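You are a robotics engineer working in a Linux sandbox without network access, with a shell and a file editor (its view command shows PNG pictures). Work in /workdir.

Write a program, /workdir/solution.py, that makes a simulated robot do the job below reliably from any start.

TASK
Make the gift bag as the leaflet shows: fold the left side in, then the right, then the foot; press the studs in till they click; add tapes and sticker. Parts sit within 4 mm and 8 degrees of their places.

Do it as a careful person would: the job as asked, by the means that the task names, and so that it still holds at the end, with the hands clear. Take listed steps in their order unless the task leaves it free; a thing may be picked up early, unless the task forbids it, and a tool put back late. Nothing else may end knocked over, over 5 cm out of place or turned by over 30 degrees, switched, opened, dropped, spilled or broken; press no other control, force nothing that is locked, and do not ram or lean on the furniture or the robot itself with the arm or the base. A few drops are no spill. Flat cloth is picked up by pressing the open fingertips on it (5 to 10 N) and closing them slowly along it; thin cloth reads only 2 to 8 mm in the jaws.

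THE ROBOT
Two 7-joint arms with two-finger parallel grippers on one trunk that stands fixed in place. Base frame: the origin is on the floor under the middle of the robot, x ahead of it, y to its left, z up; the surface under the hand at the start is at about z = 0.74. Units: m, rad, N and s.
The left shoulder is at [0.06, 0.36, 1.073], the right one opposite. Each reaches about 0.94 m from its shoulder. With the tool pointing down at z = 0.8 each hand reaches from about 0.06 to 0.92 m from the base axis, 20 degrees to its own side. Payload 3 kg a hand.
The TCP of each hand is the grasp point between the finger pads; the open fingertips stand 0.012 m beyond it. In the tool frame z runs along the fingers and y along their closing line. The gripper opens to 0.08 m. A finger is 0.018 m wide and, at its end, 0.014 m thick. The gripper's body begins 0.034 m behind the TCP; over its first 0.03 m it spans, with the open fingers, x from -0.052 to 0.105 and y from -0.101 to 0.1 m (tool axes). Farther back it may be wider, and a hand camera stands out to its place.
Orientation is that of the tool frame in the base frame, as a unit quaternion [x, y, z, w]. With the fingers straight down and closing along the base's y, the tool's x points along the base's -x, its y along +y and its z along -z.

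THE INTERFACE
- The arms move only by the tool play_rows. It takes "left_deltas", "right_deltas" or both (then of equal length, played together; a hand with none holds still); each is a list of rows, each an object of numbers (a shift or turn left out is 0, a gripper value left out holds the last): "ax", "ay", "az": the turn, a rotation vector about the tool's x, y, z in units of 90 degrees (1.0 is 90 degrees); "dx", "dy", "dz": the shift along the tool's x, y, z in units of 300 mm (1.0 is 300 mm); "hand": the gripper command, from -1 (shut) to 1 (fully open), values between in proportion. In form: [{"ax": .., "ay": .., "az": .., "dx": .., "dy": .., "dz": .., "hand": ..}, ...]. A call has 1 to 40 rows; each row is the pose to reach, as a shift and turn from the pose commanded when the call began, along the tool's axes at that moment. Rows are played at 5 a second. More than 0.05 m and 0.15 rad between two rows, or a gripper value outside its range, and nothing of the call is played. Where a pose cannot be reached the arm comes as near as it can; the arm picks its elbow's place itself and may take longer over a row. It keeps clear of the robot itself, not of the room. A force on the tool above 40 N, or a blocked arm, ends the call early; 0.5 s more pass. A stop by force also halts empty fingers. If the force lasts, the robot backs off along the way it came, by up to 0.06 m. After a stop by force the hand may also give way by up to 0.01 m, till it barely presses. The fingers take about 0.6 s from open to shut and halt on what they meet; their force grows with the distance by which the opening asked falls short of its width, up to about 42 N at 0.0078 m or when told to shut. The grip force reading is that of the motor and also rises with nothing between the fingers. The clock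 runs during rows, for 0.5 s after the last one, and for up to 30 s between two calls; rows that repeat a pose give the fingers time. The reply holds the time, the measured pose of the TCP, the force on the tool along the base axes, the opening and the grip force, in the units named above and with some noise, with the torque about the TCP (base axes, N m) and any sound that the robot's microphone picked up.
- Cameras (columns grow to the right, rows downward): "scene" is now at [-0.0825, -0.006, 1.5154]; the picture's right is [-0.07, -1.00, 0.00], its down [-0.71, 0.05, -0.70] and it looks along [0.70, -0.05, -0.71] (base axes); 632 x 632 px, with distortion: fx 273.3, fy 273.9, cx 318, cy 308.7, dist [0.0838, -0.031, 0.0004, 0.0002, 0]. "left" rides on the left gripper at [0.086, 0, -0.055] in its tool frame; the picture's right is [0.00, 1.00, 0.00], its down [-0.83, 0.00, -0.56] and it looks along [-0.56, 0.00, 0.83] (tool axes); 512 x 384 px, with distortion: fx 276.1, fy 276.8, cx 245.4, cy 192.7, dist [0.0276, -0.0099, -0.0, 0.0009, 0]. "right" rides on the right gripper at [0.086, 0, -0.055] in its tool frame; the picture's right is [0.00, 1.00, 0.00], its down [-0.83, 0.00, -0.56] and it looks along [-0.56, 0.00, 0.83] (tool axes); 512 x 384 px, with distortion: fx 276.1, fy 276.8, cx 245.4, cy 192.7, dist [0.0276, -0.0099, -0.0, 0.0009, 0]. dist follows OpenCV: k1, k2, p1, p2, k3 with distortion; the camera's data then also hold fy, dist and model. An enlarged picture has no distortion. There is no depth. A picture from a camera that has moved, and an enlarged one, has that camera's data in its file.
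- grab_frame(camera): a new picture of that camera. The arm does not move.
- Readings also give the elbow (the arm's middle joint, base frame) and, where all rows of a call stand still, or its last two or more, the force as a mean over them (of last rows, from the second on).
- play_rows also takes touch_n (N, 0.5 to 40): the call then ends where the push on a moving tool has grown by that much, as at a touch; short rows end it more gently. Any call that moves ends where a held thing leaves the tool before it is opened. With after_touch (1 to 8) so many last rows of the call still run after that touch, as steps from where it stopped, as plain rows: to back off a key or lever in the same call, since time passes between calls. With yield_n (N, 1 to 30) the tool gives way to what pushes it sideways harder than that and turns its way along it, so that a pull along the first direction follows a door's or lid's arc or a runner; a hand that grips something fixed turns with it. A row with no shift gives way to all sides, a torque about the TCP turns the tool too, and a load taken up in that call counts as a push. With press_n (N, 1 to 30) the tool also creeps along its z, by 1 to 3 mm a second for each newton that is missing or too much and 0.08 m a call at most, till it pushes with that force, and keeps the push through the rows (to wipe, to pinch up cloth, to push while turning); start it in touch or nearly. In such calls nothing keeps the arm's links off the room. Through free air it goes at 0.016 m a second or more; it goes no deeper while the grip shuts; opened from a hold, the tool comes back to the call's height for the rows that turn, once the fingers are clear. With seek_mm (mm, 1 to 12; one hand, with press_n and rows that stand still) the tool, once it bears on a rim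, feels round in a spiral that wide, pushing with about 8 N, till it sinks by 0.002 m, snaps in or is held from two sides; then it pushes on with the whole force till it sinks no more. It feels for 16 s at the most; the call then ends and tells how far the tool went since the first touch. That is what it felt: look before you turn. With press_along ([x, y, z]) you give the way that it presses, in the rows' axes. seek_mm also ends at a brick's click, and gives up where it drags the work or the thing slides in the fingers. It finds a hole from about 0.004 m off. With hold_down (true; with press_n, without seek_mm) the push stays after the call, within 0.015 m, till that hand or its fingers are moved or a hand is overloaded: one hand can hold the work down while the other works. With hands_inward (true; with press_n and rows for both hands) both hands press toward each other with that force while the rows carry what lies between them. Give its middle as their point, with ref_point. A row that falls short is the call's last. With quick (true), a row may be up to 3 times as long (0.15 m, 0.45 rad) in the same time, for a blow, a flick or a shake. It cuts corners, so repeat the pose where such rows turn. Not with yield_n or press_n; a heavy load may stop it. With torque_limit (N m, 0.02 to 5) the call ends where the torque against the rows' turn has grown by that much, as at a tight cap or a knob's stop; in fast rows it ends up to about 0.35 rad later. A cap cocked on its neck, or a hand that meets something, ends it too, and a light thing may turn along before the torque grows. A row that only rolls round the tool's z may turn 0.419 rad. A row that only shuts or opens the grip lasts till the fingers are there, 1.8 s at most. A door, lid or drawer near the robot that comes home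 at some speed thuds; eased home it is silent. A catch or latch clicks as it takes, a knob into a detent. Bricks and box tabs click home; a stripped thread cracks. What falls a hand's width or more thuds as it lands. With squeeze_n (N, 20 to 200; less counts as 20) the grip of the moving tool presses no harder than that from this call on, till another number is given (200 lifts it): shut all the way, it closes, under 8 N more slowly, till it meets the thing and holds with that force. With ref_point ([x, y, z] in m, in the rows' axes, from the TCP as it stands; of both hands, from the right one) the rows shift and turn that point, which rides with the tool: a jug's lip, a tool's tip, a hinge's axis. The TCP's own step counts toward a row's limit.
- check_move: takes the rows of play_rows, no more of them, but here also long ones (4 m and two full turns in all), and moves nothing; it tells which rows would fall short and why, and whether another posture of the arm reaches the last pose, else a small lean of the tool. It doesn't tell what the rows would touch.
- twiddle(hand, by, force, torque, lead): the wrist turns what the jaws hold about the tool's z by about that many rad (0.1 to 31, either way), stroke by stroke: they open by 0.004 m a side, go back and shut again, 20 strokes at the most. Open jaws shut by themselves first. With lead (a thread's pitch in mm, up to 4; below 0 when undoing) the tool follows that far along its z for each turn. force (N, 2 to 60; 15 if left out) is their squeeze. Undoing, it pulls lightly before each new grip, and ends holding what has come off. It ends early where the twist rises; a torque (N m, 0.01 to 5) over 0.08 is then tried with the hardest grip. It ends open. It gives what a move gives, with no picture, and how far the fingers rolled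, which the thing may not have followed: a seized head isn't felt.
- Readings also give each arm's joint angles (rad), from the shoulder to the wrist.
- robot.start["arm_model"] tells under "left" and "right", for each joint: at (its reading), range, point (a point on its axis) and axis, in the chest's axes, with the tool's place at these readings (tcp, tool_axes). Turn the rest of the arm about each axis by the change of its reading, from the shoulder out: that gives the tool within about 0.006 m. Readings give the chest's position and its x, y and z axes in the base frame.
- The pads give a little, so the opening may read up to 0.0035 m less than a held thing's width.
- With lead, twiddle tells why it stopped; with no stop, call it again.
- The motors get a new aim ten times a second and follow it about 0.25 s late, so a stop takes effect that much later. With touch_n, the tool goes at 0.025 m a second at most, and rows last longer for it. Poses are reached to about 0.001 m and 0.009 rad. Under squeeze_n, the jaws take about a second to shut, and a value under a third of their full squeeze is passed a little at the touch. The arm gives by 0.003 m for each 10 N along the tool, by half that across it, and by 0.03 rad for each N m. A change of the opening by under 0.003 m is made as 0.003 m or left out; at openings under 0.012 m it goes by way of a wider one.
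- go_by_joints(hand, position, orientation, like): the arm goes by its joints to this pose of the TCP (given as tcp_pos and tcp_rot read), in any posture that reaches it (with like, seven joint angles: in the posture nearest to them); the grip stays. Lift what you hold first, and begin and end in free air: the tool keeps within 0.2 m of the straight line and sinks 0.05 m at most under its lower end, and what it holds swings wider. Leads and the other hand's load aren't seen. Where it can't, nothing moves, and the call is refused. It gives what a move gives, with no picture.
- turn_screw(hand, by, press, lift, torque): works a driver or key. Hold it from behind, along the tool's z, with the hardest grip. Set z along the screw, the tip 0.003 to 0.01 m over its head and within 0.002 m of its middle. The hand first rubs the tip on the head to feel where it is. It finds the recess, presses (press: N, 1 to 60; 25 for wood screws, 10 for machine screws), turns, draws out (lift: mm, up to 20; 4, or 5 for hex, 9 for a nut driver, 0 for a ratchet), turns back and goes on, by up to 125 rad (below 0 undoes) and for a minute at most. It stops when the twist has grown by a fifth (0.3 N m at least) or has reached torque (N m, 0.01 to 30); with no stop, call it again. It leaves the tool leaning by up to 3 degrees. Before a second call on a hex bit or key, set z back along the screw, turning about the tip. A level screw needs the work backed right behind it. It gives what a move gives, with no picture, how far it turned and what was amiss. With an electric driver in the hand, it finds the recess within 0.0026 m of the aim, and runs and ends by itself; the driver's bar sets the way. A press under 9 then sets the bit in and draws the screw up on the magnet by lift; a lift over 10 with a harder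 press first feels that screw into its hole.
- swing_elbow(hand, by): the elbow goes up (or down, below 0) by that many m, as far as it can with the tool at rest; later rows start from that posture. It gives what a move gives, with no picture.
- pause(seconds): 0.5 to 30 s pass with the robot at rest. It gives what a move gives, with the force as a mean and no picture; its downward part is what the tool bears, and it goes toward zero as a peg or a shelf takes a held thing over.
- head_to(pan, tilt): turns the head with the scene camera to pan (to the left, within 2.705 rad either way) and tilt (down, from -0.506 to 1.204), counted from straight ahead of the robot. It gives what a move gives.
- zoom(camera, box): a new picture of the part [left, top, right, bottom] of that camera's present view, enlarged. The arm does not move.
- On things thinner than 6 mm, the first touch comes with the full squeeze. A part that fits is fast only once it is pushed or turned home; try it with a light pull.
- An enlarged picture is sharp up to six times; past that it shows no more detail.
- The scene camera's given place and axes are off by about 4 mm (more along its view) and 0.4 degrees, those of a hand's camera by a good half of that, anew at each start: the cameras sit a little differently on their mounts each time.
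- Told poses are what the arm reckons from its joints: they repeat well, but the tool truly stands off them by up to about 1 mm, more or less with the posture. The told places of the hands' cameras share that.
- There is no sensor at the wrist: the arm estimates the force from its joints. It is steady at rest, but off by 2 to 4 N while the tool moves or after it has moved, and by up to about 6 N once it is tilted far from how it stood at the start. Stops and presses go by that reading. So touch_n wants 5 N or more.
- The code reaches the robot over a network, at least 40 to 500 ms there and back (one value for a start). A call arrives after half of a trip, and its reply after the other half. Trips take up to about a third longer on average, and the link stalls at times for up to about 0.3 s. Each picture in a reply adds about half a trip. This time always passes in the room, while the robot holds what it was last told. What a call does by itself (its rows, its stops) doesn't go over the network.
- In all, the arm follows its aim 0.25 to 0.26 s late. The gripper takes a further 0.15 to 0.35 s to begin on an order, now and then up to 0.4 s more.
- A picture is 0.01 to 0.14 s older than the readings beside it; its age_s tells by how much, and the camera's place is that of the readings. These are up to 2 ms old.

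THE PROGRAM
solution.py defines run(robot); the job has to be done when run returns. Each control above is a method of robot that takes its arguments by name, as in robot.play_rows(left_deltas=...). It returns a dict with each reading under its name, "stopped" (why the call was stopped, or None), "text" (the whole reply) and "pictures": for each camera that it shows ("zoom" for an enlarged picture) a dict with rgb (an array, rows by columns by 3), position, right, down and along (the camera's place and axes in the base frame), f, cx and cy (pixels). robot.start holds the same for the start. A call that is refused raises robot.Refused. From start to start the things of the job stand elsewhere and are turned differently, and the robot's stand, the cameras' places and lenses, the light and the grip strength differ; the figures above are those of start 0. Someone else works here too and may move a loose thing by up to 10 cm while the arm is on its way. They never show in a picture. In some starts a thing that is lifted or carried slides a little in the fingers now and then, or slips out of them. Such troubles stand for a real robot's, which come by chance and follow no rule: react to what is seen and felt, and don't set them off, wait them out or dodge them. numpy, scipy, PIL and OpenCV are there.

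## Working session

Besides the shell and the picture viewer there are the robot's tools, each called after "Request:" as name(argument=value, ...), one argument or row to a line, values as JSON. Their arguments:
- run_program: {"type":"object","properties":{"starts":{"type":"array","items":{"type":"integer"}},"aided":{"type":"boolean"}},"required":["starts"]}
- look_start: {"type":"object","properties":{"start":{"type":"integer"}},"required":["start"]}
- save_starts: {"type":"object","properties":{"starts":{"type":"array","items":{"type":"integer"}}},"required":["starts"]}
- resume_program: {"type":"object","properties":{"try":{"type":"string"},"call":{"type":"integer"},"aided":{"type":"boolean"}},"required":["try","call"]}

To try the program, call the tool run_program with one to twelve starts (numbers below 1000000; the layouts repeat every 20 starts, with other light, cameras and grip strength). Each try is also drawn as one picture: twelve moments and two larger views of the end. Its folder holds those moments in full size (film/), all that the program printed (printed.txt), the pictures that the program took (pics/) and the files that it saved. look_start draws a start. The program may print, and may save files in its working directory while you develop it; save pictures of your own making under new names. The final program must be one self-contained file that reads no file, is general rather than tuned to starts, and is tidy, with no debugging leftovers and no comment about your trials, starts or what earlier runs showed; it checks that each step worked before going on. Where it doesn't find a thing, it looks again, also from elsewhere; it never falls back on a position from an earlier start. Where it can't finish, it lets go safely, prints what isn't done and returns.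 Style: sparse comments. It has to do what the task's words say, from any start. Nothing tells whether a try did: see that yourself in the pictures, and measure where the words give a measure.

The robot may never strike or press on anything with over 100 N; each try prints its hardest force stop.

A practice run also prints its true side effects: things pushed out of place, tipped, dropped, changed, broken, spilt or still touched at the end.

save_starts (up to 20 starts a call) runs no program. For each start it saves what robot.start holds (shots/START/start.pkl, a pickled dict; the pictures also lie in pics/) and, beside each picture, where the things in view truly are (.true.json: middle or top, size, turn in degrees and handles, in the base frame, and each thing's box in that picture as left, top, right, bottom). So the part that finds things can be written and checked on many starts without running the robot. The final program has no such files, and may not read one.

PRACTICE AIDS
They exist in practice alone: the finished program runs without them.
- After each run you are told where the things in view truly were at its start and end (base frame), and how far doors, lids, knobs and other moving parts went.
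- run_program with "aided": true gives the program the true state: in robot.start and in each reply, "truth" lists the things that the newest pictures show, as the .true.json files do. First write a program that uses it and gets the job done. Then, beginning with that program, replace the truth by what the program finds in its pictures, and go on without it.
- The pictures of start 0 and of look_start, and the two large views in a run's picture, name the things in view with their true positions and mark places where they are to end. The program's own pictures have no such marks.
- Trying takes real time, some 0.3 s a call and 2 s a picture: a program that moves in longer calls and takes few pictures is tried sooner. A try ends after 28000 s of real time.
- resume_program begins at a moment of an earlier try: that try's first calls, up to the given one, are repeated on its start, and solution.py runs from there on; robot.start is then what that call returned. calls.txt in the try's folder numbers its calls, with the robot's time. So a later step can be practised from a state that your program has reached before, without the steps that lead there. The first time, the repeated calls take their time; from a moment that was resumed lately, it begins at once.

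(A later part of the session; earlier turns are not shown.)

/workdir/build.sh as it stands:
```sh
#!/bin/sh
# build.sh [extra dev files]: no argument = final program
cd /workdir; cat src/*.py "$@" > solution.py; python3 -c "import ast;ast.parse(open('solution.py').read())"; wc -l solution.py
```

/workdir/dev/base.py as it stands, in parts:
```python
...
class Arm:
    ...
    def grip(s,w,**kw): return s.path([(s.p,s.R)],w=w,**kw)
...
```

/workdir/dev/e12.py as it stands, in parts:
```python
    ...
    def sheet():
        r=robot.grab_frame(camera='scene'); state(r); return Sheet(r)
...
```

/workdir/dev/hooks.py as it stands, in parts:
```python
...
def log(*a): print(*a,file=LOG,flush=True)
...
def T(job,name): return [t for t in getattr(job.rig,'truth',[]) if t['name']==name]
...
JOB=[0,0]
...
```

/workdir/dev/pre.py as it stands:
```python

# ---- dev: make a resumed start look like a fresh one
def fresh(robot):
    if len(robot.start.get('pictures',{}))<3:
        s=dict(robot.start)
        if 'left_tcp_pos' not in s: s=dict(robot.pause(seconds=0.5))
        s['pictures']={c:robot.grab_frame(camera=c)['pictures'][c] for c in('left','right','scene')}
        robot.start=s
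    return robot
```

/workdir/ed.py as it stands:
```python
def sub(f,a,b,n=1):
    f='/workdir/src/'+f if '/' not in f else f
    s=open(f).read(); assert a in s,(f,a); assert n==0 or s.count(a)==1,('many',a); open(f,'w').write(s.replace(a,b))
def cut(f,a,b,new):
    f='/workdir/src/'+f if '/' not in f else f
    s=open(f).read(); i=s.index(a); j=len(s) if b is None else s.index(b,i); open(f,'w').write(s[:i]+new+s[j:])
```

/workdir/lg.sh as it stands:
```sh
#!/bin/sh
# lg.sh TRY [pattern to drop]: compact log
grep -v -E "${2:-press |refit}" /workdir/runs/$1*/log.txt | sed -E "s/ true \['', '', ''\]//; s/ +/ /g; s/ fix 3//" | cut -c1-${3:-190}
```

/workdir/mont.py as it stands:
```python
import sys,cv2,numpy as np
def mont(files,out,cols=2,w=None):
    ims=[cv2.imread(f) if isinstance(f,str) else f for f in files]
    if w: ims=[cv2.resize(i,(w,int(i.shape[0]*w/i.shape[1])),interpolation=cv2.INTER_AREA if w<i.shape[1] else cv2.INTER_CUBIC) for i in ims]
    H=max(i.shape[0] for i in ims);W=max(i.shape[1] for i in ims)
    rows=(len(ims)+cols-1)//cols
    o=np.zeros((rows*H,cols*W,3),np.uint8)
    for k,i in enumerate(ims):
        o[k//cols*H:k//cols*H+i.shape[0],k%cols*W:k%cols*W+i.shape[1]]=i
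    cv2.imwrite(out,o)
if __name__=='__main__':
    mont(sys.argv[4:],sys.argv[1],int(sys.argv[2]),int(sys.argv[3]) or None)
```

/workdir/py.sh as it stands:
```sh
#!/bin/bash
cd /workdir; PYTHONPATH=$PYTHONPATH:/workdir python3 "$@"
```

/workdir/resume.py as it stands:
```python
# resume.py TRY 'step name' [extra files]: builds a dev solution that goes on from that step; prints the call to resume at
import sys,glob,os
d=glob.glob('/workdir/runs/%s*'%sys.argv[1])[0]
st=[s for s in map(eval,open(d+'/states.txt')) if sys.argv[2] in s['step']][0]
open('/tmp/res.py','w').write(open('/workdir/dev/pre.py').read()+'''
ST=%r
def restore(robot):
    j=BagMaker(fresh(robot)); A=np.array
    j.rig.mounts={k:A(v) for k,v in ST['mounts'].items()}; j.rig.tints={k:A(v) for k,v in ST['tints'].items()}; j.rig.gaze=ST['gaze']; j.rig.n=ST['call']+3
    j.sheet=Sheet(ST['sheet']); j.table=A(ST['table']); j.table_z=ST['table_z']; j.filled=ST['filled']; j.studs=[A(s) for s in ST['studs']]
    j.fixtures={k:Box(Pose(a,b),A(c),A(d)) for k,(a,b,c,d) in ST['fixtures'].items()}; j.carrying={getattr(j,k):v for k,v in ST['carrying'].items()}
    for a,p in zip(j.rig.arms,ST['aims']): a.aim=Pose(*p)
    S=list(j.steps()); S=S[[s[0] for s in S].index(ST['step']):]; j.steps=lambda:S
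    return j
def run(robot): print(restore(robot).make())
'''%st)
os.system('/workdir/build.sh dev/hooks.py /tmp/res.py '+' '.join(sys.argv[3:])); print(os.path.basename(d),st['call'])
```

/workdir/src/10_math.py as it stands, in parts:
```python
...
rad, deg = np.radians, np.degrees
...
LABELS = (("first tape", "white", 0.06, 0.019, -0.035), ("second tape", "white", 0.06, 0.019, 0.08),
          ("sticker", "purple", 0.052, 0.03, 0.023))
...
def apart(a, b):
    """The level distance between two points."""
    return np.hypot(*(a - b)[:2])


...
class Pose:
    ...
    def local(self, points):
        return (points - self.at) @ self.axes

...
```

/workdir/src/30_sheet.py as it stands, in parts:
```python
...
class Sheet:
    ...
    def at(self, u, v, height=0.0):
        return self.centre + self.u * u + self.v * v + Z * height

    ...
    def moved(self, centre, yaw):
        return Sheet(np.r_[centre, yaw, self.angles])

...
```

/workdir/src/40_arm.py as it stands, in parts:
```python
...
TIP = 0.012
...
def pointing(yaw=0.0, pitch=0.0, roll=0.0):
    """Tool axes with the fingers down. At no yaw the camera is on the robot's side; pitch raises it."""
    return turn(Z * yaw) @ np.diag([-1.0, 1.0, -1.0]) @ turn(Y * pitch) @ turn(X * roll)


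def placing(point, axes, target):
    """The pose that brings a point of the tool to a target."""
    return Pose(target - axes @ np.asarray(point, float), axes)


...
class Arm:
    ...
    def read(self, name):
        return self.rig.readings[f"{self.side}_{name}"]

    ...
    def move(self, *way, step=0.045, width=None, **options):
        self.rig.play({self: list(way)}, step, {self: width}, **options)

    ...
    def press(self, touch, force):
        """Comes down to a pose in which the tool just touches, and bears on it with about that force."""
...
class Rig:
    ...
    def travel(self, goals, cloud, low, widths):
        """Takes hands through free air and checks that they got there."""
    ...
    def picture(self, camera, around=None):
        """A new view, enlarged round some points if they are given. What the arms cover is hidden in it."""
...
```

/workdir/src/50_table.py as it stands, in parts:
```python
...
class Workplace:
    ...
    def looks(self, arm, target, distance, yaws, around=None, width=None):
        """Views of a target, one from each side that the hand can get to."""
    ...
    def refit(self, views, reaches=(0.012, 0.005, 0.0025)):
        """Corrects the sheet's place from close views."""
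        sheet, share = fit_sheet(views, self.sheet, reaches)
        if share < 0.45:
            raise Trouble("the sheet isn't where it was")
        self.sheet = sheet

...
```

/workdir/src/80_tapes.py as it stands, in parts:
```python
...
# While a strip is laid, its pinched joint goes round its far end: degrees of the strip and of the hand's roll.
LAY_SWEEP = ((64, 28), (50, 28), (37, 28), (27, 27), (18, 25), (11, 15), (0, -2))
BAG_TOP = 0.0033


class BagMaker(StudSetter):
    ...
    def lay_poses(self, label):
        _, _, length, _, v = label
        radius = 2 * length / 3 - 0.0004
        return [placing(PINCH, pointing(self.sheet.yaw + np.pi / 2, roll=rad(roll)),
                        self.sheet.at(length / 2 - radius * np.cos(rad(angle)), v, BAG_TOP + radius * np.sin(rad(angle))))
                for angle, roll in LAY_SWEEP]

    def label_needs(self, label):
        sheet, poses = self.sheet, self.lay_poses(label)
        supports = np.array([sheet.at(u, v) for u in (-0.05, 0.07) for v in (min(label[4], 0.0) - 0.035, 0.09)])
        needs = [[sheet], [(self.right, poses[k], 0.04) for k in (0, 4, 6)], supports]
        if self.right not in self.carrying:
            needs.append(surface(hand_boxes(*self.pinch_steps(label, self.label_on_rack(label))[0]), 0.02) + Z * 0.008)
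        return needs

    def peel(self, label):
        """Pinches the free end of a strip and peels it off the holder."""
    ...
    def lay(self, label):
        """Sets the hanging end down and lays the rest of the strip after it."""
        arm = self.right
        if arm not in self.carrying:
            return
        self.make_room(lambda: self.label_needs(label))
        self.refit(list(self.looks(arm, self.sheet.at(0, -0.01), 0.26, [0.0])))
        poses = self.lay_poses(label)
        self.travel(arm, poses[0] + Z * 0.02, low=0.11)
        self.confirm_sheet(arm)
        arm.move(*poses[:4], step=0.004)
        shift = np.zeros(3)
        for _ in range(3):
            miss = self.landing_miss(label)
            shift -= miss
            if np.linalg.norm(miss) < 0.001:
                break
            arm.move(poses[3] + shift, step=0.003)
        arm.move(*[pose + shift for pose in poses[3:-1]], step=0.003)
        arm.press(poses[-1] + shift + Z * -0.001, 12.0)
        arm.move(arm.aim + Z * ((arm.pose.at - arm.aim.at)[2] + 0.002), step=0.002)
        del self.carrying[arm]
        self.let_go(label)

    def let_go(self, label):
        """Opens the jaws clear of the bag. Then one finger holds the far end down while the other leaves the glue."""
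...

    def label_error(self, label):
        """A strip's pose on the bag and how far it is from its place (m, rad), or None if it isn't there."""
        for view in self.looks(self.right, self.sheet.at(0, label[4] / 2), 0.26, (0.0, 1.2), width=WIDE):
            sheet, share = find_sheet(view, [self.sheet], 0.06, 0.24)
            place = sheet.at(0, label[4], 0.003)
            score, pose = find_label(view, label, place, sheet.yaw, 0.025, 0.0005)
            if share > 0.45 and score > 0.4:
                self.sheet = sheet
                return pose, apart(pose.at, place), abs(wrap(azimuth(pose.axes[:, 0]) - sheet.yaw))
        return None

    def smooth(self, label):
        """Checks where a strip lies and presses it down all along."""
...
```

```bash
cd /workdir && cat src/50_table.py && tail -5 runs/060_start46/calls.txt && grep -c . runs/060_start46/states.txt
```

```text
# ---------------------------------------------------------------- keeping track of the table

GAZES = ((0.0, 0.9), (0.0, 0.75), (0.25, 0.9), (-0.25, 0.9))


class Workplace:
    """Knows where things lie, looks at them, and moves the hands among them."""

    def __init__(self, robot):
        self.rig = Rig(robot)
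        self.left, self.right = self.rig.arms
        self.table_z, self.table, self.overview = TABLE_Z, None, None
        self.sheet, self.fixtures, self.studs = None, {}, []
        self.unsure_flap = None
        self.filled, self.carrying, self.flaws = [], {}, []

    def fixed(self):
        """Points on the fixtures, on the strips' free ends and on the wall behind the table."""
        boxes = list(self.fixtures.values())
        if "tape holder" in self.fixtures:
            boxes.append(Box(self.fixtures["tape holder"].pose, (-0.052, -0.08, RACK_TOP), (0.0, 0.08, RACK_TOP)))
        back = self.table[:, 0].max() + 0.01
        wall = Box(Pose(Z * self.table_z, np.eye(3)), (back, -0.7, 0.0), (back, 0.7, 0.45))
        return np.vstack([box.points(0.012) for box in boxes] + [wall.points(0.04)])

    def obstacles(self, but=None):
        studs = [Stud(place).points() for place in self.studs if but is None or apart(place, but) > 0.012]
        return np.vstack([self.fixed()] + studs)

    def bag_boxes(self, sheet):
        frame = Pose(sheet.centre, np.c_[sheet.u, sheet.v, Z])
        return sheet.boxes() + [Box(frame, (u - 0.007, v - 0.007, 0), (u + 0.007, v + 0.007, 0.015)) for u, v in self.filled]

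    def everything(self):
        if self.sheet is None:
            return NO_POINTS
        return np.vstack([self.obstacles(), surface(self.bag_boxes(self.sheet))])

    def travel(self, arm, goal, width=None, low=0.07):
        """Takes one hand to a pose while the other rests."""
        other = self.left if arm is self.right else self.right
        self.park([other])
        self.rig.travel({arm: goal}, self.everything(), self.table_z + low, {arm: width})

    def park(self, arms):
        goals = {arm: arm.rest for arm in arms if np.linalg.norm(arm.aim.at - arm.rest.at) > 0.005}
        if goals:
            low = self.table_z + (0.1 if self.sheet else 0.36)
            self.rig.travel(goals, self.everything(), low, {})
        for arm in goals:
            arm.settle()

    def picture(self, camera, around=None):
        """A view in which all that lies beyond the table is hidden."""
        view = self.rig.picture(camera, around)
        rows, columns = np.indices(view.hidden.shape)[:, ::4, ::4]
        ground = view.meet(view.rays(np.dstack([columns, rows]).astype(float)), self.table_z)
        beyond = (depth_in(self.table, ground) < 0).reshape(rows.shape).astype(np.uint8)
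        view.hidden |= cv2.resize(beyond, view.hidden.shape[::-1], interpolation=cv2.INTER_NEAREST) > 0
        return view

    def survey(self):
        """Parks the hands and maps the table with the head's camera."""
        self.park(self.rig.arms)
        for gaze in GAZES:
            self.rig.turn_head(gaze)
            view = self.overview = self.rig.picture("scene", WORK_AREA)
            self.table = find_table(view, self.table_z)
            view.hidden = view.hidden | ~view.cover([self.table], 1)
            if self.locate_sheet(view):
                break
        else:
            raise Trouble("the sheet isn't to be seen")
        unseen = view.hidden
        view.hidden = unseen | view.cover(self.sheet.faces(), 2)
        for name in FIXTURES:
            box = find_fixture(view, name, self.table_z, self.fixtures.get(name))
            if box:
                self.fixtures[name] = box
                view.hidden |= view.cover([box.points()], 1)
        view.hidden = unseen
        self.studs = []
        self.note_studs(view, 0.3)
        if len(self.studs) + len(self.filled) < len(STUD_PLACES):
            near_holder = list(product(self.sheet.centre[0] + np.array([-0.15, 0.15]), (-0.2, 0.48), [self.table_z]))
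            self.note_studs(self.picture("scene", np.array(near_holder)), 0.15)

    def locate_sheet(self, view):
        if self.sheet is None:
            anywhere = [Sheet([*WORK_AREA.mean(0)[:2], self.table_z + 0.001, yaw, *OPEN_ANGLES]) for yaw in (-np.pi / 2, np.pi / 2)]
            searches = [(anywhere, 0.5, np.pi / 2)]
        else:
            flap = self.unsure_flap
            states = [self.sheet] if flap is None else [self.sheet.bent(flap, a) for a in (OPEN_ANGLES[flap], 1.8, 2.55, 3.05)]
            searches = [(states, 0.13, 0.56), (states, 0.45, 1.2)]
        for guesses, span, swing in searches:
            sheet, share = find_sheet(view, guesses, span, swing)
            if self.unsure_flap is not None:
                sheet, share = fit_sheet([view], read_angle([view], sheet, self.unsure_flap))
            if share > 0.4:
                self.sheet = sheet
                return True
        return False

    def note_studs(self, view, least):
        """Adds the loose studs that a view shows."""
        printed = [box for name, box in self.fixtures.items() if name != "tape holder"]
        for place, _ in gold_patches(view, self.table_z + 0.009, least):
            known = self.studs + [self.sheet.at(u, v) for u, v in self.filled]
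            if (depth_in(self.table, place) > 0 and all(apart(place, spot) > 0.015 for spot in known)
                    and not any(box.blocks(view.eye.at, place[None], -0.002 * (box.low[1] < 0))[0] for box in printed)):
                self.studs.append(place)

    def viewpoint(self, arm, target, distance, yaw, taken=()):
        """A free pose near that yaw from which the hand's camera has the target in its middle, or None."""
        cloud = self.everything()
        for change, pitch, factor in sorted(product((0, -0.25, 0.25, -0.5, 0.5), (0, -0.2, 0.2, -0.4), (1.0, 1.2)),
                                            key=lambda option: abs(option[0]) + abs(option[1]) + option[2]):
            pose = placing(CAMERA.world(Z * distance * factor), pointing(yaw + change, pitch), target)
            if (arm.slack(pose) > 0.02 and arm.can_turn(pose) and clearance(hand_boxes(pose, WIDE), cloud) > 0.02
                    and all(abs(wrap(yaw + change - other)) > 0.6 for other in taken)):
                return pose
        return None

    def looks(self, arm, target, distance, yaws, around=None, width=None):
        """Views of a target, one from each side that the hand can get to."""
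        taken = []
        for yaw in yaws:
            pose = self.viewpoint(arm, target, distance, yaw, taken)
            if pose is not None:
                self.travel(arm, pose, width)
                taken.append(arm.yaw(pose))
                yield self.picture(arm.side, around)

    def calibrate(self):
        """Finds how the three cameras sit and how high the table is, by looking at the sheet from all sides."""
        self.survey()
        sheet = self.sheet
        views = [self.picture("scene", np.vstack(sheet.faces()) + 0.2 * (np.vstack(sheet.faces()) - sheet.centre))]
        for arm in self.rig.arms:
            views += self.looks(arm, sheet.centre, 0.3, arm.sign * np.array([-1.2, 0.0, 1.2]), width=WIDE)
        mounts, sheet, shares = fit_mounts(views, sheet)
        if len(mounts) < 3 or min(shares) < 0.45:
            raise Trouble("the views of the sheet don't agree")
        self.rig.mounts, self.sheet, self.table_z = mounts, sheet, sheet.centre[2] - 0.001

    def refit(self, views, reaches=(0.012, 0.005, 0.0025)):
        """Corrects the sheet's place from close views."""
        sheet, share = fit_sheet(views, self.sheet, reaches)
        if share < 0.45:
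            raise Trouble("the sheet isn't where it was")
        self.sheet = sheet

    def confirm_sheet(self, arm):
        seen, share = fit_sheet([self.picture(arm.side)], self.sheet, (0.005, 0.0025))
        if share < 0.45 or apart(seen.centre, self.sheet.centre) > 0.006:
            raise Trouble("the sheet has moved")

    def free_shift(self, cloud, sheets, hands, supports, clutter=NO_POINTS):
        """The shortest shift of the sheet that leaves room for a step. Gives it, its cost, and the room as things are.

        The step takes the sheet through `sheets` and the arms through `hands` (arm, pose, width); `supports` must stay on the table.
        """
        crowd = np.vstack([cloud, clutter])
        own, swept = self.bag_boxes(self.sheet), [box for sheet in sheets for box in self.bag_boxes(sheet)]
        tools = [box for _, pose, width in hands for box in hand_boxes(pose, width)]

        def room(shift, floor):
            margin = min([depth_in(self.table, supports + shift).min() - 0.01] + [arm.slack(pose + shift) for arm, pose, _ in hands])
            for boxes, points in ((swept, crowd - shift), (tools, cloud - shift)):
                for box in boxes:
                    if margin < floor:
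                        return margin
                    margin = min(margin, box.gap(points))
            return margin

        best, least = np.zeros(3), np.inf
        snug = min(clearance(own, cloud), 0.004) - 0.001
        for shift in sorted((X * x + Y * y for x, y in product(np.arange(-20, 21) / 100, np.arange(-30, 31) / 100)), key=np.linalg.norm):
            length = np.linalg.norm(shift)
            if length > least:
                break
            cost = length + 12 * max(0.022 - room(shift, 0.022 - (least - length) / 12), 0.0)
            if cost < least and all(clearance(own, cloud - shift * part) >= snug for part in (0.15, 0.3, 0.5, 0.75)):
                best, least = shift, cost
        return best, least, room(np.zeros(3), -1.0)

    def drag(self, shift):
        """Slides the sheet along the table under shut fingertips."""
        layers = 0.0013 * np.sum(self.sheet.angles > 2.0)
        touch = placing(Z * TIP, pointing(), self.sheet.at(0, -0.005, layers))
        arm = max((arm for arm in self.rig.arms if arm not in self.carrying),
                  key=lambda arm: min(arm.slack(touch), arm.slack(touch + shift)))
        self.travel(arm, touch + Z * 0.09, 0.0)
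        self.refit([self.picture(arm.side)])
        arm.press(touch, 15.0)
        arm.move(arm.aim + shift * 1.08, step=0.012)
        arm.move(arm.aim + Z * 0.012, arm.aim + Z * 0.05, step=0.012)
        self.sheet = self.sheet.moved(self.sheet.centre + shift, self.sheet.yaw)
        self.survey()
351 573.4 s play_rows
352 574.2 s play_rows
353 576.9 s play_rows
354 580.0 s play_rows
355 583.7 s play_rows
10
```

```bash
cd /workdir && cat src/60_fold.py; sed -n 15,32p src/10_math.py
```

```text
# ---------------------------------------------------------------- folding

LEAN = rad(35)
# The fingertip's way round a fold line: degrees and distance.
SIDE_SWEEP = ((8, 0.105), (10, 0.082), (25, 0.078), (45, 0.075), (70, 0.065), (90, 0.055), (110, 0.045), (130, 0.035), (145, 0.03))
FOOT_SWEEP = ((13, 0.055), (20, 0.036), (40, 0.034), (70, 0.032), (90, 0.03), (110, 0.028), (130, 0.025), (145, 0.024))
# For each flap: where the other hand holds, where along the fold line the fingers go, their opening, and how far inside the line they crease.
FOLDS = (((0.06, 0.02, 0.0), (0.0, -0.03), 0.05, 0.006),
         ((-0.055, -0.03, 0.001), (0.0, 0.02), 0.05, 0.006),
         ((0.01, 0.02, 0.002), (-0.02, 0.0), 0.03, 0.004))
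HOLD_WIDTH = 0.05
FOLDED = rad([160, 160, 154])


class Folder(Tidier):
    def turn_plan(self, corner, angle):
        """Pushing a side flap's edge near a corner swings the sheet round a point on its far side."""
        sheet = self.sheet
        pivot = sheet.centre - 0.115 * unit(sheet.at(0.145 * corner[0], HALF_V * corner[1]) - sheet.centre)
        start = sheet.at(0.145 * corner[0], (HALF_V + 0.012) * corner[1], 0.008)
        angles = np.linspace(-0.05 * np.sign(angle), angle, 2 + int(abs(angle) / 0.12))
        fingers = [placing(Z * TIP, pointing(), pivot + turn(Z * a) @ (start - pivot)) for a in angles]
        sheets = [sheet.moved(pivot + turn(Z * a) @ (sheet.centre - pivot), sheet.yaw + a) for a in np.linspace(0, angle, 4)]
        arm = max(self.rig.arms, key=lambda arm: min(map(arm.slack, fingers)))
        supports = np.array([state.centre + 0.04 * heading(k * np.pi / 2) for state in sheets for k in range(4)])
        return sheets, [(arm, pose, 0.0) for pose in fingers], supports

    def square_up(self):
        """Turns the open sheet till its foot faces the robot."""
        for _ in range(14):
            error = wrap(-np.pi / 2 - self.sheet.yaw)
            if abs(error) < rad(8):
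                return
            angle = np.clip(error, -0.62, 0.62)
            corner = min(((side, -side * np.sign(angle)) for side in (-1, 1)),
                         key=lambda corner: self.free_shift(self.fixed(), *self.turn_plan(corner, angle))[1])
            self.make_room(lambda: self.turn_plan(corner, angle))
            sheets, hands, _ = self.turn_plan(corner, angle)
            arm, fingers = hands[0][0], [pose for _, pose, _ in hands]
            self.travel(arm, fingers[0] + Z * 0.1, 0.0)
            arm.move(fingers[0] + Z * 0.03)
            arm.move(*fingers, step=0.012)
            arm.move(fingers[-2], fingers[-2] + Z * 0.08, step=0.02)
            self.sheet = sheets[-1]
            self.survey()
        raise Trouble("the sheet won't turn")

    def fold_plan(self, flap):
        """The holding and the folding arm, the pose in which the one holds, and the other's poses up to the crease."""
        sheet = self.sheet
        spot, along, _, inset = FOLDS[flap]
        holder, folder = (self.left, self.right) if flap == RIGHT_FLAP else (self.right, self.left)
        low_edge, high_edge = (-0.009, 0, TIP), (0.009, 0, TIP)
        hold = placing(low_edge, pointing(azimuth(-holder.sign * sheet.u), LEAN), sheet.at(*spot))
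        hinge, out = sheet.hinge(flap)
        hinge = hinge + sheet.u * along[0] + sheet.v * along[1] + Z * 0.001
        axes = pointing(azimuth(out), LEAN)
        sweep = [placing(high_edge, axes, hinge + distance * (out * np.cos(rad(angle)) + Z * np.sin(rad(angle))))
                 for angle, distance in (FOOT_SWEEP if flap == FOOT_FLAP else SIDE_SWEEP)]
        sweep += [placing(low_edge, axes, hinge - out * reach + Z * height) for reach, height in ((0.01, 0.0055), (inset, 0.0))]
        return holder, folder, hold, sweep

    def fold_needs(self, flap):
        holder, folder, hold, sweep = self.fold_plan(flap)
        hands = [(holder, hold, HOLD_WIDTH)] + [(folder, pose, FOLDS[flap][2]) for pose in sweep[:2] + sweep[-1:]]
        return [self.sheet], hands, self.sheet.points(3, 0.9 * Sheet.PANEL)

    def fold(self, flap):
        """One hand holds the panel while the other sweeps the flap over and creases it."""
        self.make_room(lambda: self.fold_needs(flap))
        holder, folder, hold, sweep = self.fold_plan(flap)
        out = self.sheet.hinge(flap)[1]
        back = {holder: -holder.sign * self.sheet.u * 0.06 + Z * 0.11, folder: out * 0.01 + Z * 0.11}
        self.rig.travel({holder: hold + back[holder], folder: sweep[0] + back[folder]}, self.everything(), self.table_z + 0.13,
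                        {holder: HOLD_WIDTH, folder: FOLDS[flap][2]})
        self.refit([self.picture(arm.side) for arm in (holder, folder)])
        _, _, hold, sweep = self.fold_plan(flap)
        holder.move(hold + Z * 0.02)
        holder.press(hold, 14.0)
        self.confirm_sheet(folder)
        self.unsure_flap = flap
        folder.move(sweep[0] + Z * 0.03)
        folder.move(*sweep[:-1], step=0.008)
        folder.press(sweep[-1], 25.0)
        self.rig.call("pause", seconds=1.0)
        self.sheet = self.sheet.bent(flap, rad(174))
        for arm, away in ((folder, out * 0.08), (holder, back[holder])):
            arm.move(arm.aim + Z * 0.02, step=0.01)
            arm.move(arm.aim + away * (1, 1, 0) + Z * 0.09)

    def is_folded(self, flap):
        """Looks at how a flap lies; at the foot, whose rise the head can't see, from the side."""
        self.survey()
        if flap == FOOT_FLAP and self.sheet.angles[flap] > 0.85:
            views = list(self.looks(self.left, self.sheet.at(0, -0.06), 0.26, (-0.9, 0.9), width=WIDE))
            self.sheet = self.sheet.bent(flap, rad(166))
            self.refit(views)
            angle = foot_angle(views, self.sheet) if len(views) == 2 else None
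            self.sheet = self.sheet.bent(flap, angle or rad(100))
        self.unsure_flap = None
        return self.sheet.angles[flap] > FOLDED[flap]

# The bag's frame: u to the right, v from the foot to the mouth.
HALF_U, HALF_V = 0.08, 0.11
SIDE, FOOT, FOOT_TAPER = 0.092, 0.04, 0.006
LEFT_FLAP, RIGHT_FLAP, FOOT_FLAP = range(3)
FLAP_NAMES = ("left side", "right side", "foot")
HINGE_RISE = (0.0003, 0.001, 0.002)
OPEN_ANGLES = rad([20.0, 20.0, 32.0])
STUD_PLACES = ((0.0, -0.09), (-0.055, -0.09), (0.055, -0.09))
# Name, colour, length, width and place along v.
LABELS = (("first tape", "white", 0.06, 0.019, -0.035), ("second tape", "white", 0.06, 0.019, 0.08),
          ("sticker", "purple", 0.052, 0.03, 0.023))


class Trouble(Exception):
    """A step can't go on as planned."""
```

```bash
cd /workdir && cat > /tmp/x.py <<'E'
def allt(j,tag):
    j.rig.picture('right'); t=T(j,'printed sheet')[0]
    s=j.sheet.moved(np.array(t['centre']),rad(t['yaw']))
    log(tag,t['centre'],t['yaw'],sorted([((s.local(np.array(q['centre']))*1e3).round(0).tolist(),q['yaw']-t['yaw'],q['tilt']) for q in T(j,'white tape strip')+T(j,'purple sticker')],key=lambda x:x[0][1]))
def look(j,tag):
    j.refit(list(j.looks(j.right,j.sheet.at(0,0),0.26,[0.0]))); allt(j,tag)
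def slide(j,label,force,d,at=0.0):
    a=j.right; t=placing(Z*TIP,pointing(j.sheet.yaw+np.pi/2),j.sheet.at(at,label[4],BAG_TOP))
    j.travel(a,t+Z*0.03,0.0); a.press(t,force); a.move(a.aim+d,step=0.002); log('f',a.read('contact_force')); a.move(a.aim+Z*0.03,step=0.005)
def run(robot):
    j=restore(robot); look(j,'start'); S=j.sheet
    slide(j,LABELS[0],4,S.v*0.008); look(j,'t1 4N +v')
    slide(j,LABELS[0],4,S.u*0.008); look(j,'t1 4N +u')
    slide(j,LABELS[2],12,S.u*0.008); look(j,'st 12N +u')
    _sm(j,LABELS[1]); look(j,'smoothed')
    slide(j,LABELS[1],4,S.u*0.008); look(j,'t2 4N +u')
    slide(j,LABELS[1],12,S.u*-0.008); look(j,'t2 12N -u')
_sm=BagMaker.smooth
E
python3 resume.py 060_start46 'parking' /tmp/x.py
```

```text
1677 solution.py
060_start46 354
```

Request:
resume_program(
  try="060_start46",
  call=354,
  aided=true,
)

```text
start 46: the program crashed; ended at 575 s after 3 calls; force stops 0; side effects: thanks sticker is still touched; picture: runs/061_start46/film.png
truly, at the start (base frame, m): printed sheet middle [0.457, -0.036, 0.74], turned -64.0 degrees; white tape strip middle [0.488, -0.333, 0.785], turned -124.0 degrees; white tape strip middle [0.538, -0.367, 0.785], turned -124.0 degrees; purple sticker middle [0.592, -0.402, 0.786], turned -124.0 degrees; gold press stud middle [0.417, 0.187, 0.747], turned -106.0 degrees; gold press stud middle [0.593, 0.283, 0.747], turned -99.0 degrees; gold press stud middle [0.425, -0.043, 0.748], turned -37.0 degrees; leaflet middle [0.73, -0.039, 0.873], turned -89.0 degrees; printed sheet right flap middle [0.512, -0.147, 0.756], turned to 19.7 degrees (shut 180.0, open 0.0); tape strip holder middle [0.531, -0.386, 0.762], turned -124.0 degrees; stud holder middle [0.468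, 0.24, 0.748], turned -90.0 degrees; printed sheet left flap middle [0.404, 0.075, 0.756], turned to 19.7 degrees (shut 180.0, open 0.0); printed sheet foot flap middle [0.342, -0.092, 0.751], turned to 32.0 degrees (shut 180.0, open 0.0)
truly, at the end (base frame, m): printed sheet middle [0.496, 0.0, 0.775], turned -90.0 degrees; white tape strip middle [0.572, -0.006, 0.804], turned -91.0 degrees; white tape strip middle [0.463, 0.001, 0.767], turned -91.0 degrees; purple sticker middle [0.524, -0.024, 0.791], turned 106.0 degrees; gold press stud middle [0.41, 0.056, 0.755], turned -17.0 degrees; gold press stud middle [0.409, -0.054, 0.755], turned -99.0 degrees; gold press stud middle [0.409, 0.001, 0.755], turned -39.0 degrees; printed sheet left flap middle [0.498, 0.034, 0.777], turned to 179.6 degrees (shut 180.0, open 0.0); printed sheet right flap middle [0.497, -0.034, 0.778], turned to 179.8 degrees (shut 180.0, open 0.0); printed sheet foot flap middle [0.409, 0.001, 0.751], turned to 179.6 degrees (shut 180.0, open 0.0); leaflet middle [0.73, -0.039, 0.873], turned -89.0 degrees; stud holder middle [0.468, 0.24, 0.748], turned -90.0 degrees; tape strip holder middle [0.531, -0.386, 0.762], turned -124.0 degrees
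truly, parts that move: printed sheet right flap turns from 180 (shut) to 0 (open) degrees: 19.7 at the start, 19.4 to 180.3 on the way, 179.8 at the end; printed sheet left flap turns from 180 (shut) to 0 (open) degrees: 19.7 at the start, 18.3 to 180.3 on the way, 179.6 at the end; printed sheet foot flap turns from 180 (shut) to 0 (open) degrees: 32 at the start, 32 to 180.3 on the way, 179.6 at the end
Traceback (most recent call last):
  File "solution.py", line 1670, in run
    j=restore(robot); look(j,'start'); S=j.sheet
  File "solution.py", line 1657, in restore
    S=list(j.steps()); S=S[[s[0] for s in S].index(ST['step']):]; j.steps=lambda:S
                           ~~~~~~~~~~~~~~~~~~~~~~~^^^^^^^^^^^^
ValueError: 'parking' is not in list
```

```bash
cd /workdir && ./lg.sh 061 refit 250
```

```text
(no output)
```

```bash
cd /workdir && ls runs/061_start46/film runs/061_start46/pics; python3 mont.py /tmp/a.png 3 600 runs/061_start46/pics/*.png
```

```text
runs/061_start46/film:
00_0s.png
01_25s.png
02_59s.png
03_87s.png
04_114s.png
05_149s.png
06_196s.png
07_243s.png
08_302s.png
09_380s.png
10_497s.png
11_575s.png

runs/061_start46/pics:
401_left.json
401_left.png
402_right.json
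402_right.png
403_scene.json
403_scene.png
```

View /tmp/a.png

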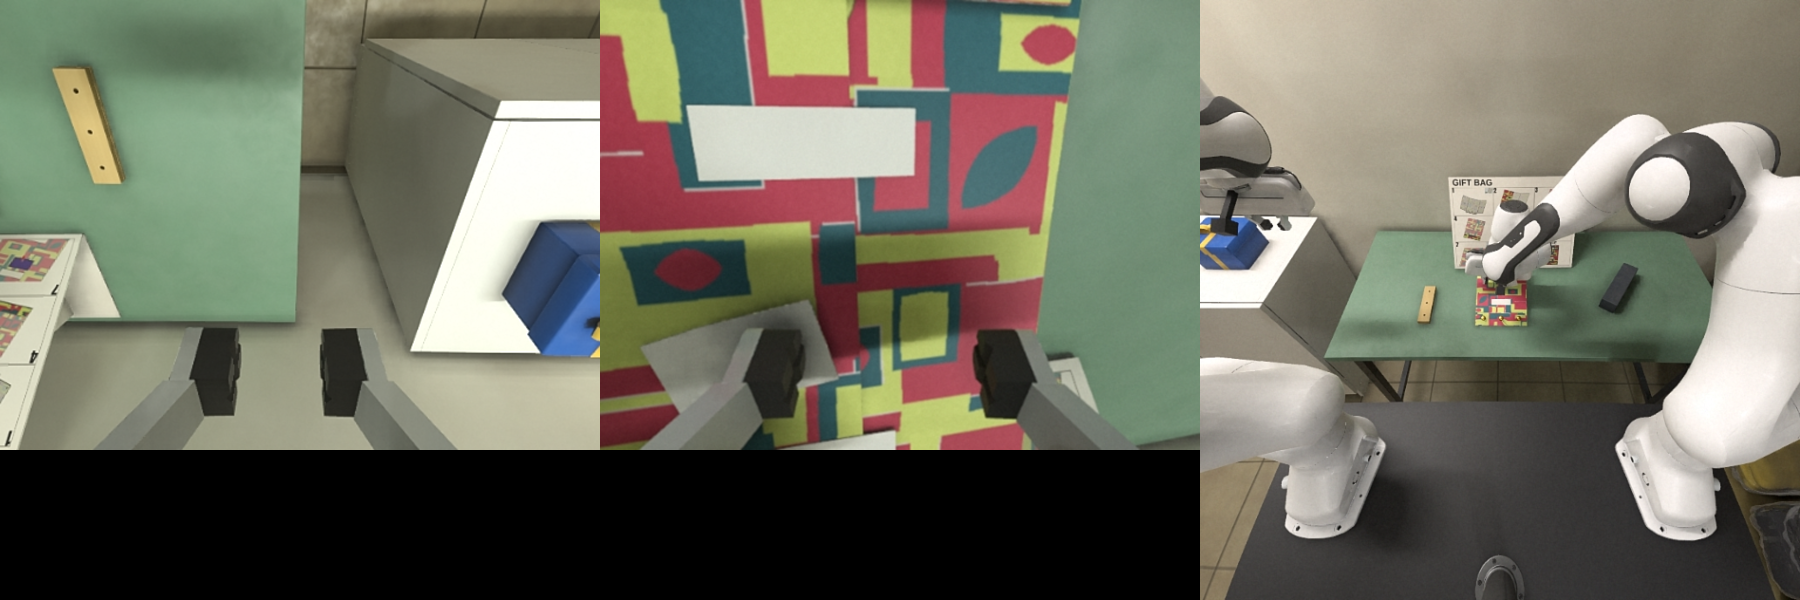

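```bash
cd /workdir && sed -i 's/j=restore(robot); look/j=restore(robot); j.right.aim=j.right.pose; look/' /tmp/x.py && python3 resume.py 060_start46 'smoothing the sticker' /tmp/x.py
```

```text
1677 solution.py
060_start46 354
```

Request:
resume_program(
  try="060_start46",
  call=355,
  aided=true,
)

```text
start 46: the program crashed; ended at 583 s after 6 calls; force stops 0; side effects: thanks sticker is still touched; picture: runs/062_start46/film.png
truly, at the start (base frame, m): printed sheet middle [0.457, -0.036, 0.74], turned -64.0 degrees; white tape strip middle [0.488, -0.333, 0.785], turned -124.0 degrees; white tape strip middle [0.538, -0.367, 0.785], turned -124.0 degrees; purple sticker middle [0.592, -0.402, 0.786], turned -124.0 degrees; gold press stud middle [0.417, 0.187, 0.747], turned -106.0 degrees; gold press stud middle [0.593, 0.283, 0.747], turned -99.0 degrees; gold press stud middle [0.425, -0.043, 0.748], turned -37.0 degrees; leaflet middle [0.73, -0.039, 0.873], turned -89.0 degrees; printed sheet right flap middle [0.512, -0.147, 0.756], turned to 19.7 degrees (shut 180.0, open 0.0); tape strip holder middle [0.531, -0.386, 0.762], turned -124.0 degrees; stud holder middle [0.468, 0.24, 0.748], turned -90.0 degrees; printed sheet left flap middle [0.404, 0.075, 0.756], turned to 19.7 degrees (shut 180.0, open 0.0); printed sheet foot flap middle [0.342, -0.092, 0.751], turned to 32.0 degrees (shut 180.0, open 0.0)
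truly, at the end (base frame, m): white tape strip middle [0.437, -0.018, 0.818], turned -115.0 degrees; purple sticker middle [0.446, -0.047, 0.886], turned 128.0 degrees; gold press stud middle [0.432, 0.038, 0.765], turned -49.0 degrees; gold press stud middle [0.386, -0.061, 0.777], turned -119.0 degrees; gold press stud middle [0.409, -0.011, 0.771], turned -82.0 degrees; printed sheet left flap middle [0.468, 0.007, 0.845], turned to 179.6 degrees (shut 180.0, open 0.0); printed sheet right flap middle [0.438, -0.053, 0.853], turned to 179.8 degrees (shut 180.0, open 0.0); printed sheet foot flap middle [0.411, -0.013, 0.768], turned to 179.6 degrees (shut 180.0, open 0.0); stud holder middle [0.468, 0.24, 0.748], turned -90.0 degrees; leaflet middle [0.73, -0.039, 0.873], turned -89.0 degrees; tape strip holder middle [0.531, -0.386, 0.762], turned -124.0 degrees
truly, parts that move: printed sheet right flap turns from 180 (shut) to 0 (open) degrees: 19.7 at the start, 19.7 to 179.8 on the way, 179.8 at the end; printed sheet left flap turns from 180 (shut) to 0 (open) degrees: 19.7 at the start, 19.7 to 179.6 on the way, 179.6 at the end; printed sheet foot flap turns from 180 (shut) to 0 (open) degrees: 32 at the start, 32 to 179.6 on the way, 179.6 at the end
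Traceback (most recent call last):
  File "solution.py", line 1670, in run
    j=restore(robot); j.right.aim=j.right.pose; look(j,'start'); S=j.sheet
                                                ~~~~^^^^^^^^^^^
  File "solution.py", line 1665, in look
    j.refit(list(j.looks(j.right,j.sheet.at(0,0),0.26,[0.0]))); allt(j,tag)
    ~~~~~~~^^^^^^^^^^^^^^^^^^^^^^^^^^^^^^^^^^^^^^^^^^^^^^^^^^^
  File "solution.py", line 1585, in g
    r=f(self,*a,**k)
  File "solution.py", line 999, in refit
    raise Trouble("the sheet isn't where it was")
<run_path>.Trouble: the sheet isn't where it was
```

```bash
cd /workdir && ./lg.sh 062 refit 250
```

```text
(no output)
```

```bash
cd /workdir && head -3 runs/062_start46/calls.txt; tail -12 runs/062_start46/calls.txt; echo; tail -8 runs/060_start46/calls.txt; tail -5 runs/060_start46/log.txt; cat runs/060_start46/printed.txt | tail
```

```text
1 3.3 s play_rows
2 4.4 s head_to
3 4.5 s grab_frame
350 572.0 s play_rows
351 573.4 s play_rows
352 574.2 s play_rows
353 576.9 s play_rows
354 574.8 s play_rows
355 578.4 s play_rows
356 578.5 s grab_frame
357 578.6 s grab_frame
358 578.8 s grab_frame
359 582.3 s play_rows
360 583.1 s play_rows
361 583.2 s grab_frame

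348 569.5 s play_rows
349 570.6 s play_rows
350 572.0 s play_rows
351 573.4 s play_rows
352 574.2 s play_rows
353 576.9 s play_rows
354 580.0 s play_rows
355 583.7 s play_rows
grip 0.0006 2.6
grip 0.0004 10.3
 352   574  press right want 7 load 8.3 depth 2.2 sunk -0.1
 354   580 >attempt smoothing the sticker
 354   580 >attempt parking
[]
```

```bash
cd /workdir && cat > dev/allt.py <<'E'
def allt(j,tag):
    j.rig.picture('right'); t=T(j,'printed sheet')[0]
    s=j.sheet.moved(np.array(t['centre']),rad(t['yaw']))
    log(tag,t['centre'],t['yaw'],sorted([((s.local(np.array(q['centre']))*1e3).round(0).tolist(),q['yaw']-t['yaw'],q['tilt']) for q in T(j,'white tape strip')+T(j,'purple sticker') if apart(np.array(q['centre']),s.centre)<0.12],key=lambda x:x[0][1]))
def look(j,tag):
    j.refit(list(j.looks(j.right,j.sheet.at(0,0),0.26,[0.0]))); allt(j,tag)
E
cat dev/allt.py > /tmp/x.py; cat >> /tmp/x.py <<'E'
def slide(j,label,force,d,at=0.0):
    a=j.right; t=placing(Z*TIP,pointing(j.sheet.yaw+np.pi/2),j.sheet.at(at,label[4],BAG_TOP))
    j.travel(a,t+Z*0.03,0.0); a.press(t,force); a.move(a.aim+d,step=0.002); log('f',a.read('contact_force')); a.move(a.aim+Z*0.03,step=0.005)
def lay(self,label):
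    arm=self.right
    self.refit(list(self.looks(arm, self.sheet.at(0, -0.01), 0.26, [0.0])))
    poses = self.lay_poses(label)
    self.travel(arm, poses[0] + Z * 0.02, low=0.11)
    arm.move(*poses[:6],step=0.004)
    allt(self,'p5')
    for d in (self.sheet.v*0.006,self.sheet.v*-0.012,self.sheet.v*0.006):
        arm.move(arm.aim+d,step=0.002); allt(self,'p5 wiggle')
    del self.carrying[arm]
    self.let_go(label)
def lab_true(*a): pass
def run(robot):
    j=restore(robot); L=LABELS[0]; j.peel(L); lay(j,L); look(j,'start'); S=j.sheet
    slide(j,L,4,S.v*0.008); look(j,'4N +v')
    slide(j,L,4,S.u*0.008); look(j,'4N +u')
    slide(j,L,12,S.u*-0.008); look(j,'12N -u')
    j.smooth(L); look(j,'smoothed')
    slide(j,L,4,S.u*0.008); look(j,'4N +u')
    slide(j,L,12,S.u*-0.008); look(j,'12N -u')
E
python3 resume.py 037_start46 'taking the first tape' /tmp/x.py
```

```text
1688 solution.py
037_start46 212
```

Request:
resume_program(
  try="037_start46",
  call=212,
  aided=true,
)

```text
start 46: the program ran to its end; ended at 449 s after 90 calls; force stops 0; side effects: none; picture: runs/063_start46/film.png
truly, at the start (base frame, m): printed sheet middle [0.457, -0.036, 0.74], turned -64.0 degrees; white tape strip middle [0.488, -0.333, 0.785], turned -124.0 degrees; white tape strip middle [0.538, -0.367, 0.785], turned -124.0 degrees; purple sticker middle [0.592, -0.402, 0.786], turned -124.0 degrees; gold press stud middle [0.417, 0.187, 0.747], turned -106.0 degrees; gold press stud middle [0.593, 0.283, 0.747], turned -99.0 degrees; gold press stud middle [0.425, -0.043, 0.748], turned -37.0 degrees; leaflet middle [0.73, -0.039, 0.873], turned -89.0 degrees; printed sheet right flap middle [0.512, -0.147, 0.756], turned to 19.7 degrees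 (shut 180.0, open 0.0); tape strip holder middle [0.531, -0.386, 0.762], turned -124.0 degrees; stud holder middle [0.468, 0.24, 0.748], turned -90.0 degrees; printed sheet left flap middle [0.404, 0.075, 0.756], turned to 19.7 degrees (shut 180.0, open 0.0); printed sheet foot flap middle [0.342, -0.092, 0.751], turned to 32.0 degrees (shut 180.0, open 0.0)
truly, at the end (base frame, m): printed sheet middle [0.503, -0.001, 0.74], turned -88.0 degrees; white tape strip middle [0.488, -0.333, 0.785], turned -124.0 degrees; white tape strip middle [0.468, -0.001, 0.744], turned -88.0 degrees; purple sticker middle [0.592, -0.402, 0.785], turned -124.0 degrees; gold press stud middle [0.412, 0.051, 0.749], turned -14.0 degrees; gold press stud middle [0.416, -0.059, 0.749], turned -97.0 degrees; gold press stud middle [0.414, -0.004, 0.749], turned -35.0 degrees; printed sheet foot flap middle [0.413, -0.004, 0.745], turned to 179.6 degrees (shut 180.0, open 0.0); printed sheet right flap middle [0.505, -0.035, 0.744], turned to 179.7 degrees (shut 180.0, open 0.0); printed sheet left flap middle [0.503, 0.033, 0.742], turned to 179.6 degrees (shut 180.0, open 0.0); leaflet middle [0.73, -0.039, 0.873], turned -89.0 degrees; stud holder middle [0.468, 0.24, 0.748], turned -90.0 degrees; tape strip holder middle [0.531, -0.386, 0.762], turned -124.0 degrees
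truly, parts that move: printed sheet right flap turns from 180 (shut) to 0 (open) degrees: 19.7 at the start, 19.4 to 180.3 on the way, 179.7 at the end; printed sheet left flap turns from 180 (shut) to 0 (open) degrees: 19.7 at the start, 18.3 to 180.3 on the way, 179.6 at the end; printed sheet foot flap turns from 180 (shut) to 0 (open) degrees: 32 at the start, 32 to 180.3 on the way, 179.6 at the end
```

```bash
cd /workdir && ./lg.sh 063 refit 250
```

```text
 218 338 survey S(0.497 -0.008 -89) err [ 2.6 -0.3 0.2] 0.3 ang [180. 180. 167.] studs []
 218 338 free_shift [0. 0. 0.] cost 0.000 room 0.028
 229 356 peel w 0.0002
p5 [0.494, -0.009, 0.741] -89.0 [([7.0, -34.0, 17.0], 0.0, 18)]
p5 wiggle [0.5, -0.009, 0.74] -89.0 [([7.0, -34.0, 18.0], 0.0, 18)]
p5 wiggle [0.489, -0.01, 0.74] -89.0 [([6.0, -35.0, 18.0], 0.0, 17)]
p5 wiggle [0.494, -0.01, 0.74] -89.0 [([6.0, -34.0, 18.0], 0.0, 17)]
 244 375 press right want 7 load 7.8 depth 2.2 sunk -0.0
start [0.494, -0.004, 0.74] -88.0 [([-1.0, -35.0, 4.0], 0.0, 0)]
 253 388 press right want 4 load 5.0 depth 1.6 sunk -0.3
f [-1.9, 0.5, 5.1]
4N +v [0.501, -0.003, 0.74] -88.0 [([-1.0, -34.0, 4.0], 0.0, 0)]
 261 397 press right want 4 load 6.1 depth 0.8 sunk -0.6
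f [-0.4, 2.0, 3.7]
4N +u [0.502, -0.01, 0.74] -88.0 [([-1.0, -35.0, 4.0], 0.0, 0)]
 271 408 press right want 12 load 12.9 depth 4.4 sunk -0.4
f [0.4, -5.3, 12.2]
12N -u [0.502, -0.003, 0.74] -88.0 [([-1.0, -35.0, 4.0], 0.0, 0)]
 278 414 label_error seen [ -1. -35.] 0.0 true [(array([ -1.2, -35. , 4. ]), 0.0)]
smoothed [0.502, -0.002, 0.74] -88.0 [([-1.0, -35.0, 4.0], 0.0, 0)]
 287 433 press right want 4 load 4.5 depth 0.8 sunk -0.5
f [-0.8, 1.1, 4.7]
4N +u [0.502, -0.009, 0.74] -88.0 [([-1.0, -34.0, 4.0], 0.0, 0)]
 297 444 press right want 12 load 12.7 depth 4.2 sunk -0.2
f [0.3, -4.9, 12.4]
12N -u [0.503, -0.001, 0.74] -88.0 [([-1.0, -35.0, 4.0], 0.0, 0)]
```

```bash
cd /workdir && cat > /tmp/e.py <<'E'
from ed import *
f='80_tapes.py'
sub(f,", (11, 15), (0, -2))",", (11, 15))")
sub(f,"for k in (0, 4, 6)]","for k in (0, 4)] + [(self.right, self.pinning(label), 0.052)]")
cut(f,"        arm.move(*[pose + shift for pose in poses[3:-1]], step=0.003)","    def label_error","""        arm.move(*[pose + shift for pose in poses[3:]], step=0.003)
        del self.carrying[arm]
        self.let_go(label)

    def pinning(self, label):
        axes = pointing(self.sheet.yaw + np.pi / 2, roll=rad(-10))
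        return placing((0, -FIRST_GAP / 2 - 0.014, TIP), axes, self.sheet.at(label[2] / 3 - 0.001, label[4], BAG_TOP))

    def let_go(self, label):
        \"\"\"Opens the jaws clear of the bag. Then one finger holds the far end down while the other leaves the glue.\"\"\"
        arm = self.right
        arm.grip(FIRST_GAP)
        arm.press(self.pinning(label), 7.0)
        arm.move(arm.aim, arm.aim + arm.aim.axes[:, 1] * 0.018, step=0.002, width=np.linspace(FIRST_GAP + 0.004, FIRST_GAP + 0.036, 9))
        arm.move(arm.aim + Z * 0.05, step=0.004)

""")
sub(f,"BAG_TOP = 0.0033","BAG_TOP = 0.0033\nFIRST_GAP = 0.016")
E
./py.sh /tmp/e.py; cat dev/allt.py > dev/stat.py; cat >> dev/stat.py <<'E'
def one(j,label,tag):
    j.rig.picture('right'); t=T(j,'printed sheet')
    if not t: return log('  ',tag,'no sheet')
    t=t[0]; s=j.sheet.moved(np.array(t['centre']),rad(t['yaw']))
    q=min(T(j,'white tape strip')+T(j,'purple sticker'),key=lambda q:apart(np.array(q['centre']),s.at(0,label[4])))
    return '%s bag%s %s %d/%d | '%(tag,j.sheet.local(s.centre)*1e3//1,(s.local(np.array(q['centre']))*1e3-(0,label[4]*1e3,0)).round(),q['yaw']-t['yaw'],q['tilt'])
OUT=[]
def lab_true(j,l,tag): OUT.append(one(j,l,tag[:4]))
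_g=Arm.grip
def g(a,w):
    if a.side=='right': OUT.append(one(JOB[0],JOB[1],'p5'))
    _g(a,w)
    if a.side=='right': OUT.append(one(JOB[0],JOB[1],'gap'))
Arm.grip=g
_lg=BagMaker.let_go
def lg(s,l):
    _lg(s,l); OUT.append(one(s,l,'up')); log('ST',*OUT); OUT.clear()
BagMaker.let_go=lg
E
python3 resume.py 037_start46 'taking the first tape' dev/stat.py
```

```text
1685 solution.py
037_start46 212
```

Request:
resume_program(
  try="037_start46",
  call=212,
  aided=true,
)

```text
start 46: the program ran to its end; ended at 519 s after 119 calls; force stops 0; side effects: none; picture: runs/064_start46/film.png
truly, at the start (base frame, m): printed sheet middle [0.457, -0.036, 0.74], turned -64.0 degrees; white tape strip middle [0.488, -0.333, 0.785], turned -124.0 degrees; white tape strip middle [0.538, -0.367, 0.785], turned -124.0 degrees; purple sticker middle [0.592, -0.402, 0.786], turned -124.0 degrees; gold press stud middle [0.417, 0.187, 0.747], turned -106.0 degrees; gold press stud middle [0.593, 0.283, 0.747], turned -99.0 degrees; gold press stud middle [0.425, -0.043, 0.748], turned -37.0 degrees; leaflet middle [0.73, -0.039, 0.873], turned -89.0 degrees; printed sheet right flap middle [0.512, -0.147, 0.756], turned to 19.7 degrees (shut 180.0, open 0.0); tape strip holder middle [0.531, -0.386, 0.762], turned -124.0 degrees; stud holder middle [0.468, 0.24, 0.748], turned -90.0 degrees; printed sheet left flap middle [0.404, 0.075, 0.756], turned to 19.7 degrees (shut 180.0, open 0.0); printed sheet foot flap middle [0.342, -0.092, 0.751], turned to 32.0 degrees (shut 180.0, open 0.0)
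truly, at the end (base frame, m): printed sheet middle [0.489, -0.008, 0.74], turned -88.0 degrees; white tape strip middle [0.456, -0.009, 0.744], turned -89.0 degrees; white tape strip middle [0.571, -0.006, 0.744], turned -89.0 degrees; purple sticker middle [0.514, -0.006, 0.744], turned -88.0 degrees; gold press stud middle [0.399, 0.044, 0.749], turned -14.0 degrees; gold press stud middle [0.402, -0.066, 0.749], turned -97.0 degrees; gold press stud middle [0.4, -0.011, 0.749], turned -36.0 degrees; tape strip holder middle [0.531, -0.386, 0.762], turned -124.0 degrees; stud holder middle [0.468, 0.24, 0.748], turned -90.0 degrees
truly, parts that move: printed sheet right flap turns from 180 (shut) to 0 (open) degrees: 19.7 at the start, 19.7 to 180.3 on the way, 179.7 at the end; printed sheet left flap turns from 180 (shut) to 0 (open) degrees: 19.7 at the start, 19.7 to 180.1 on the way, 179.6 at the end; printed sheet foot flap turns from 180 (shut) to 0 (open) degrees: 32 at the start, 32 to 179.6 on the way, 179.6 at the end
[]
```

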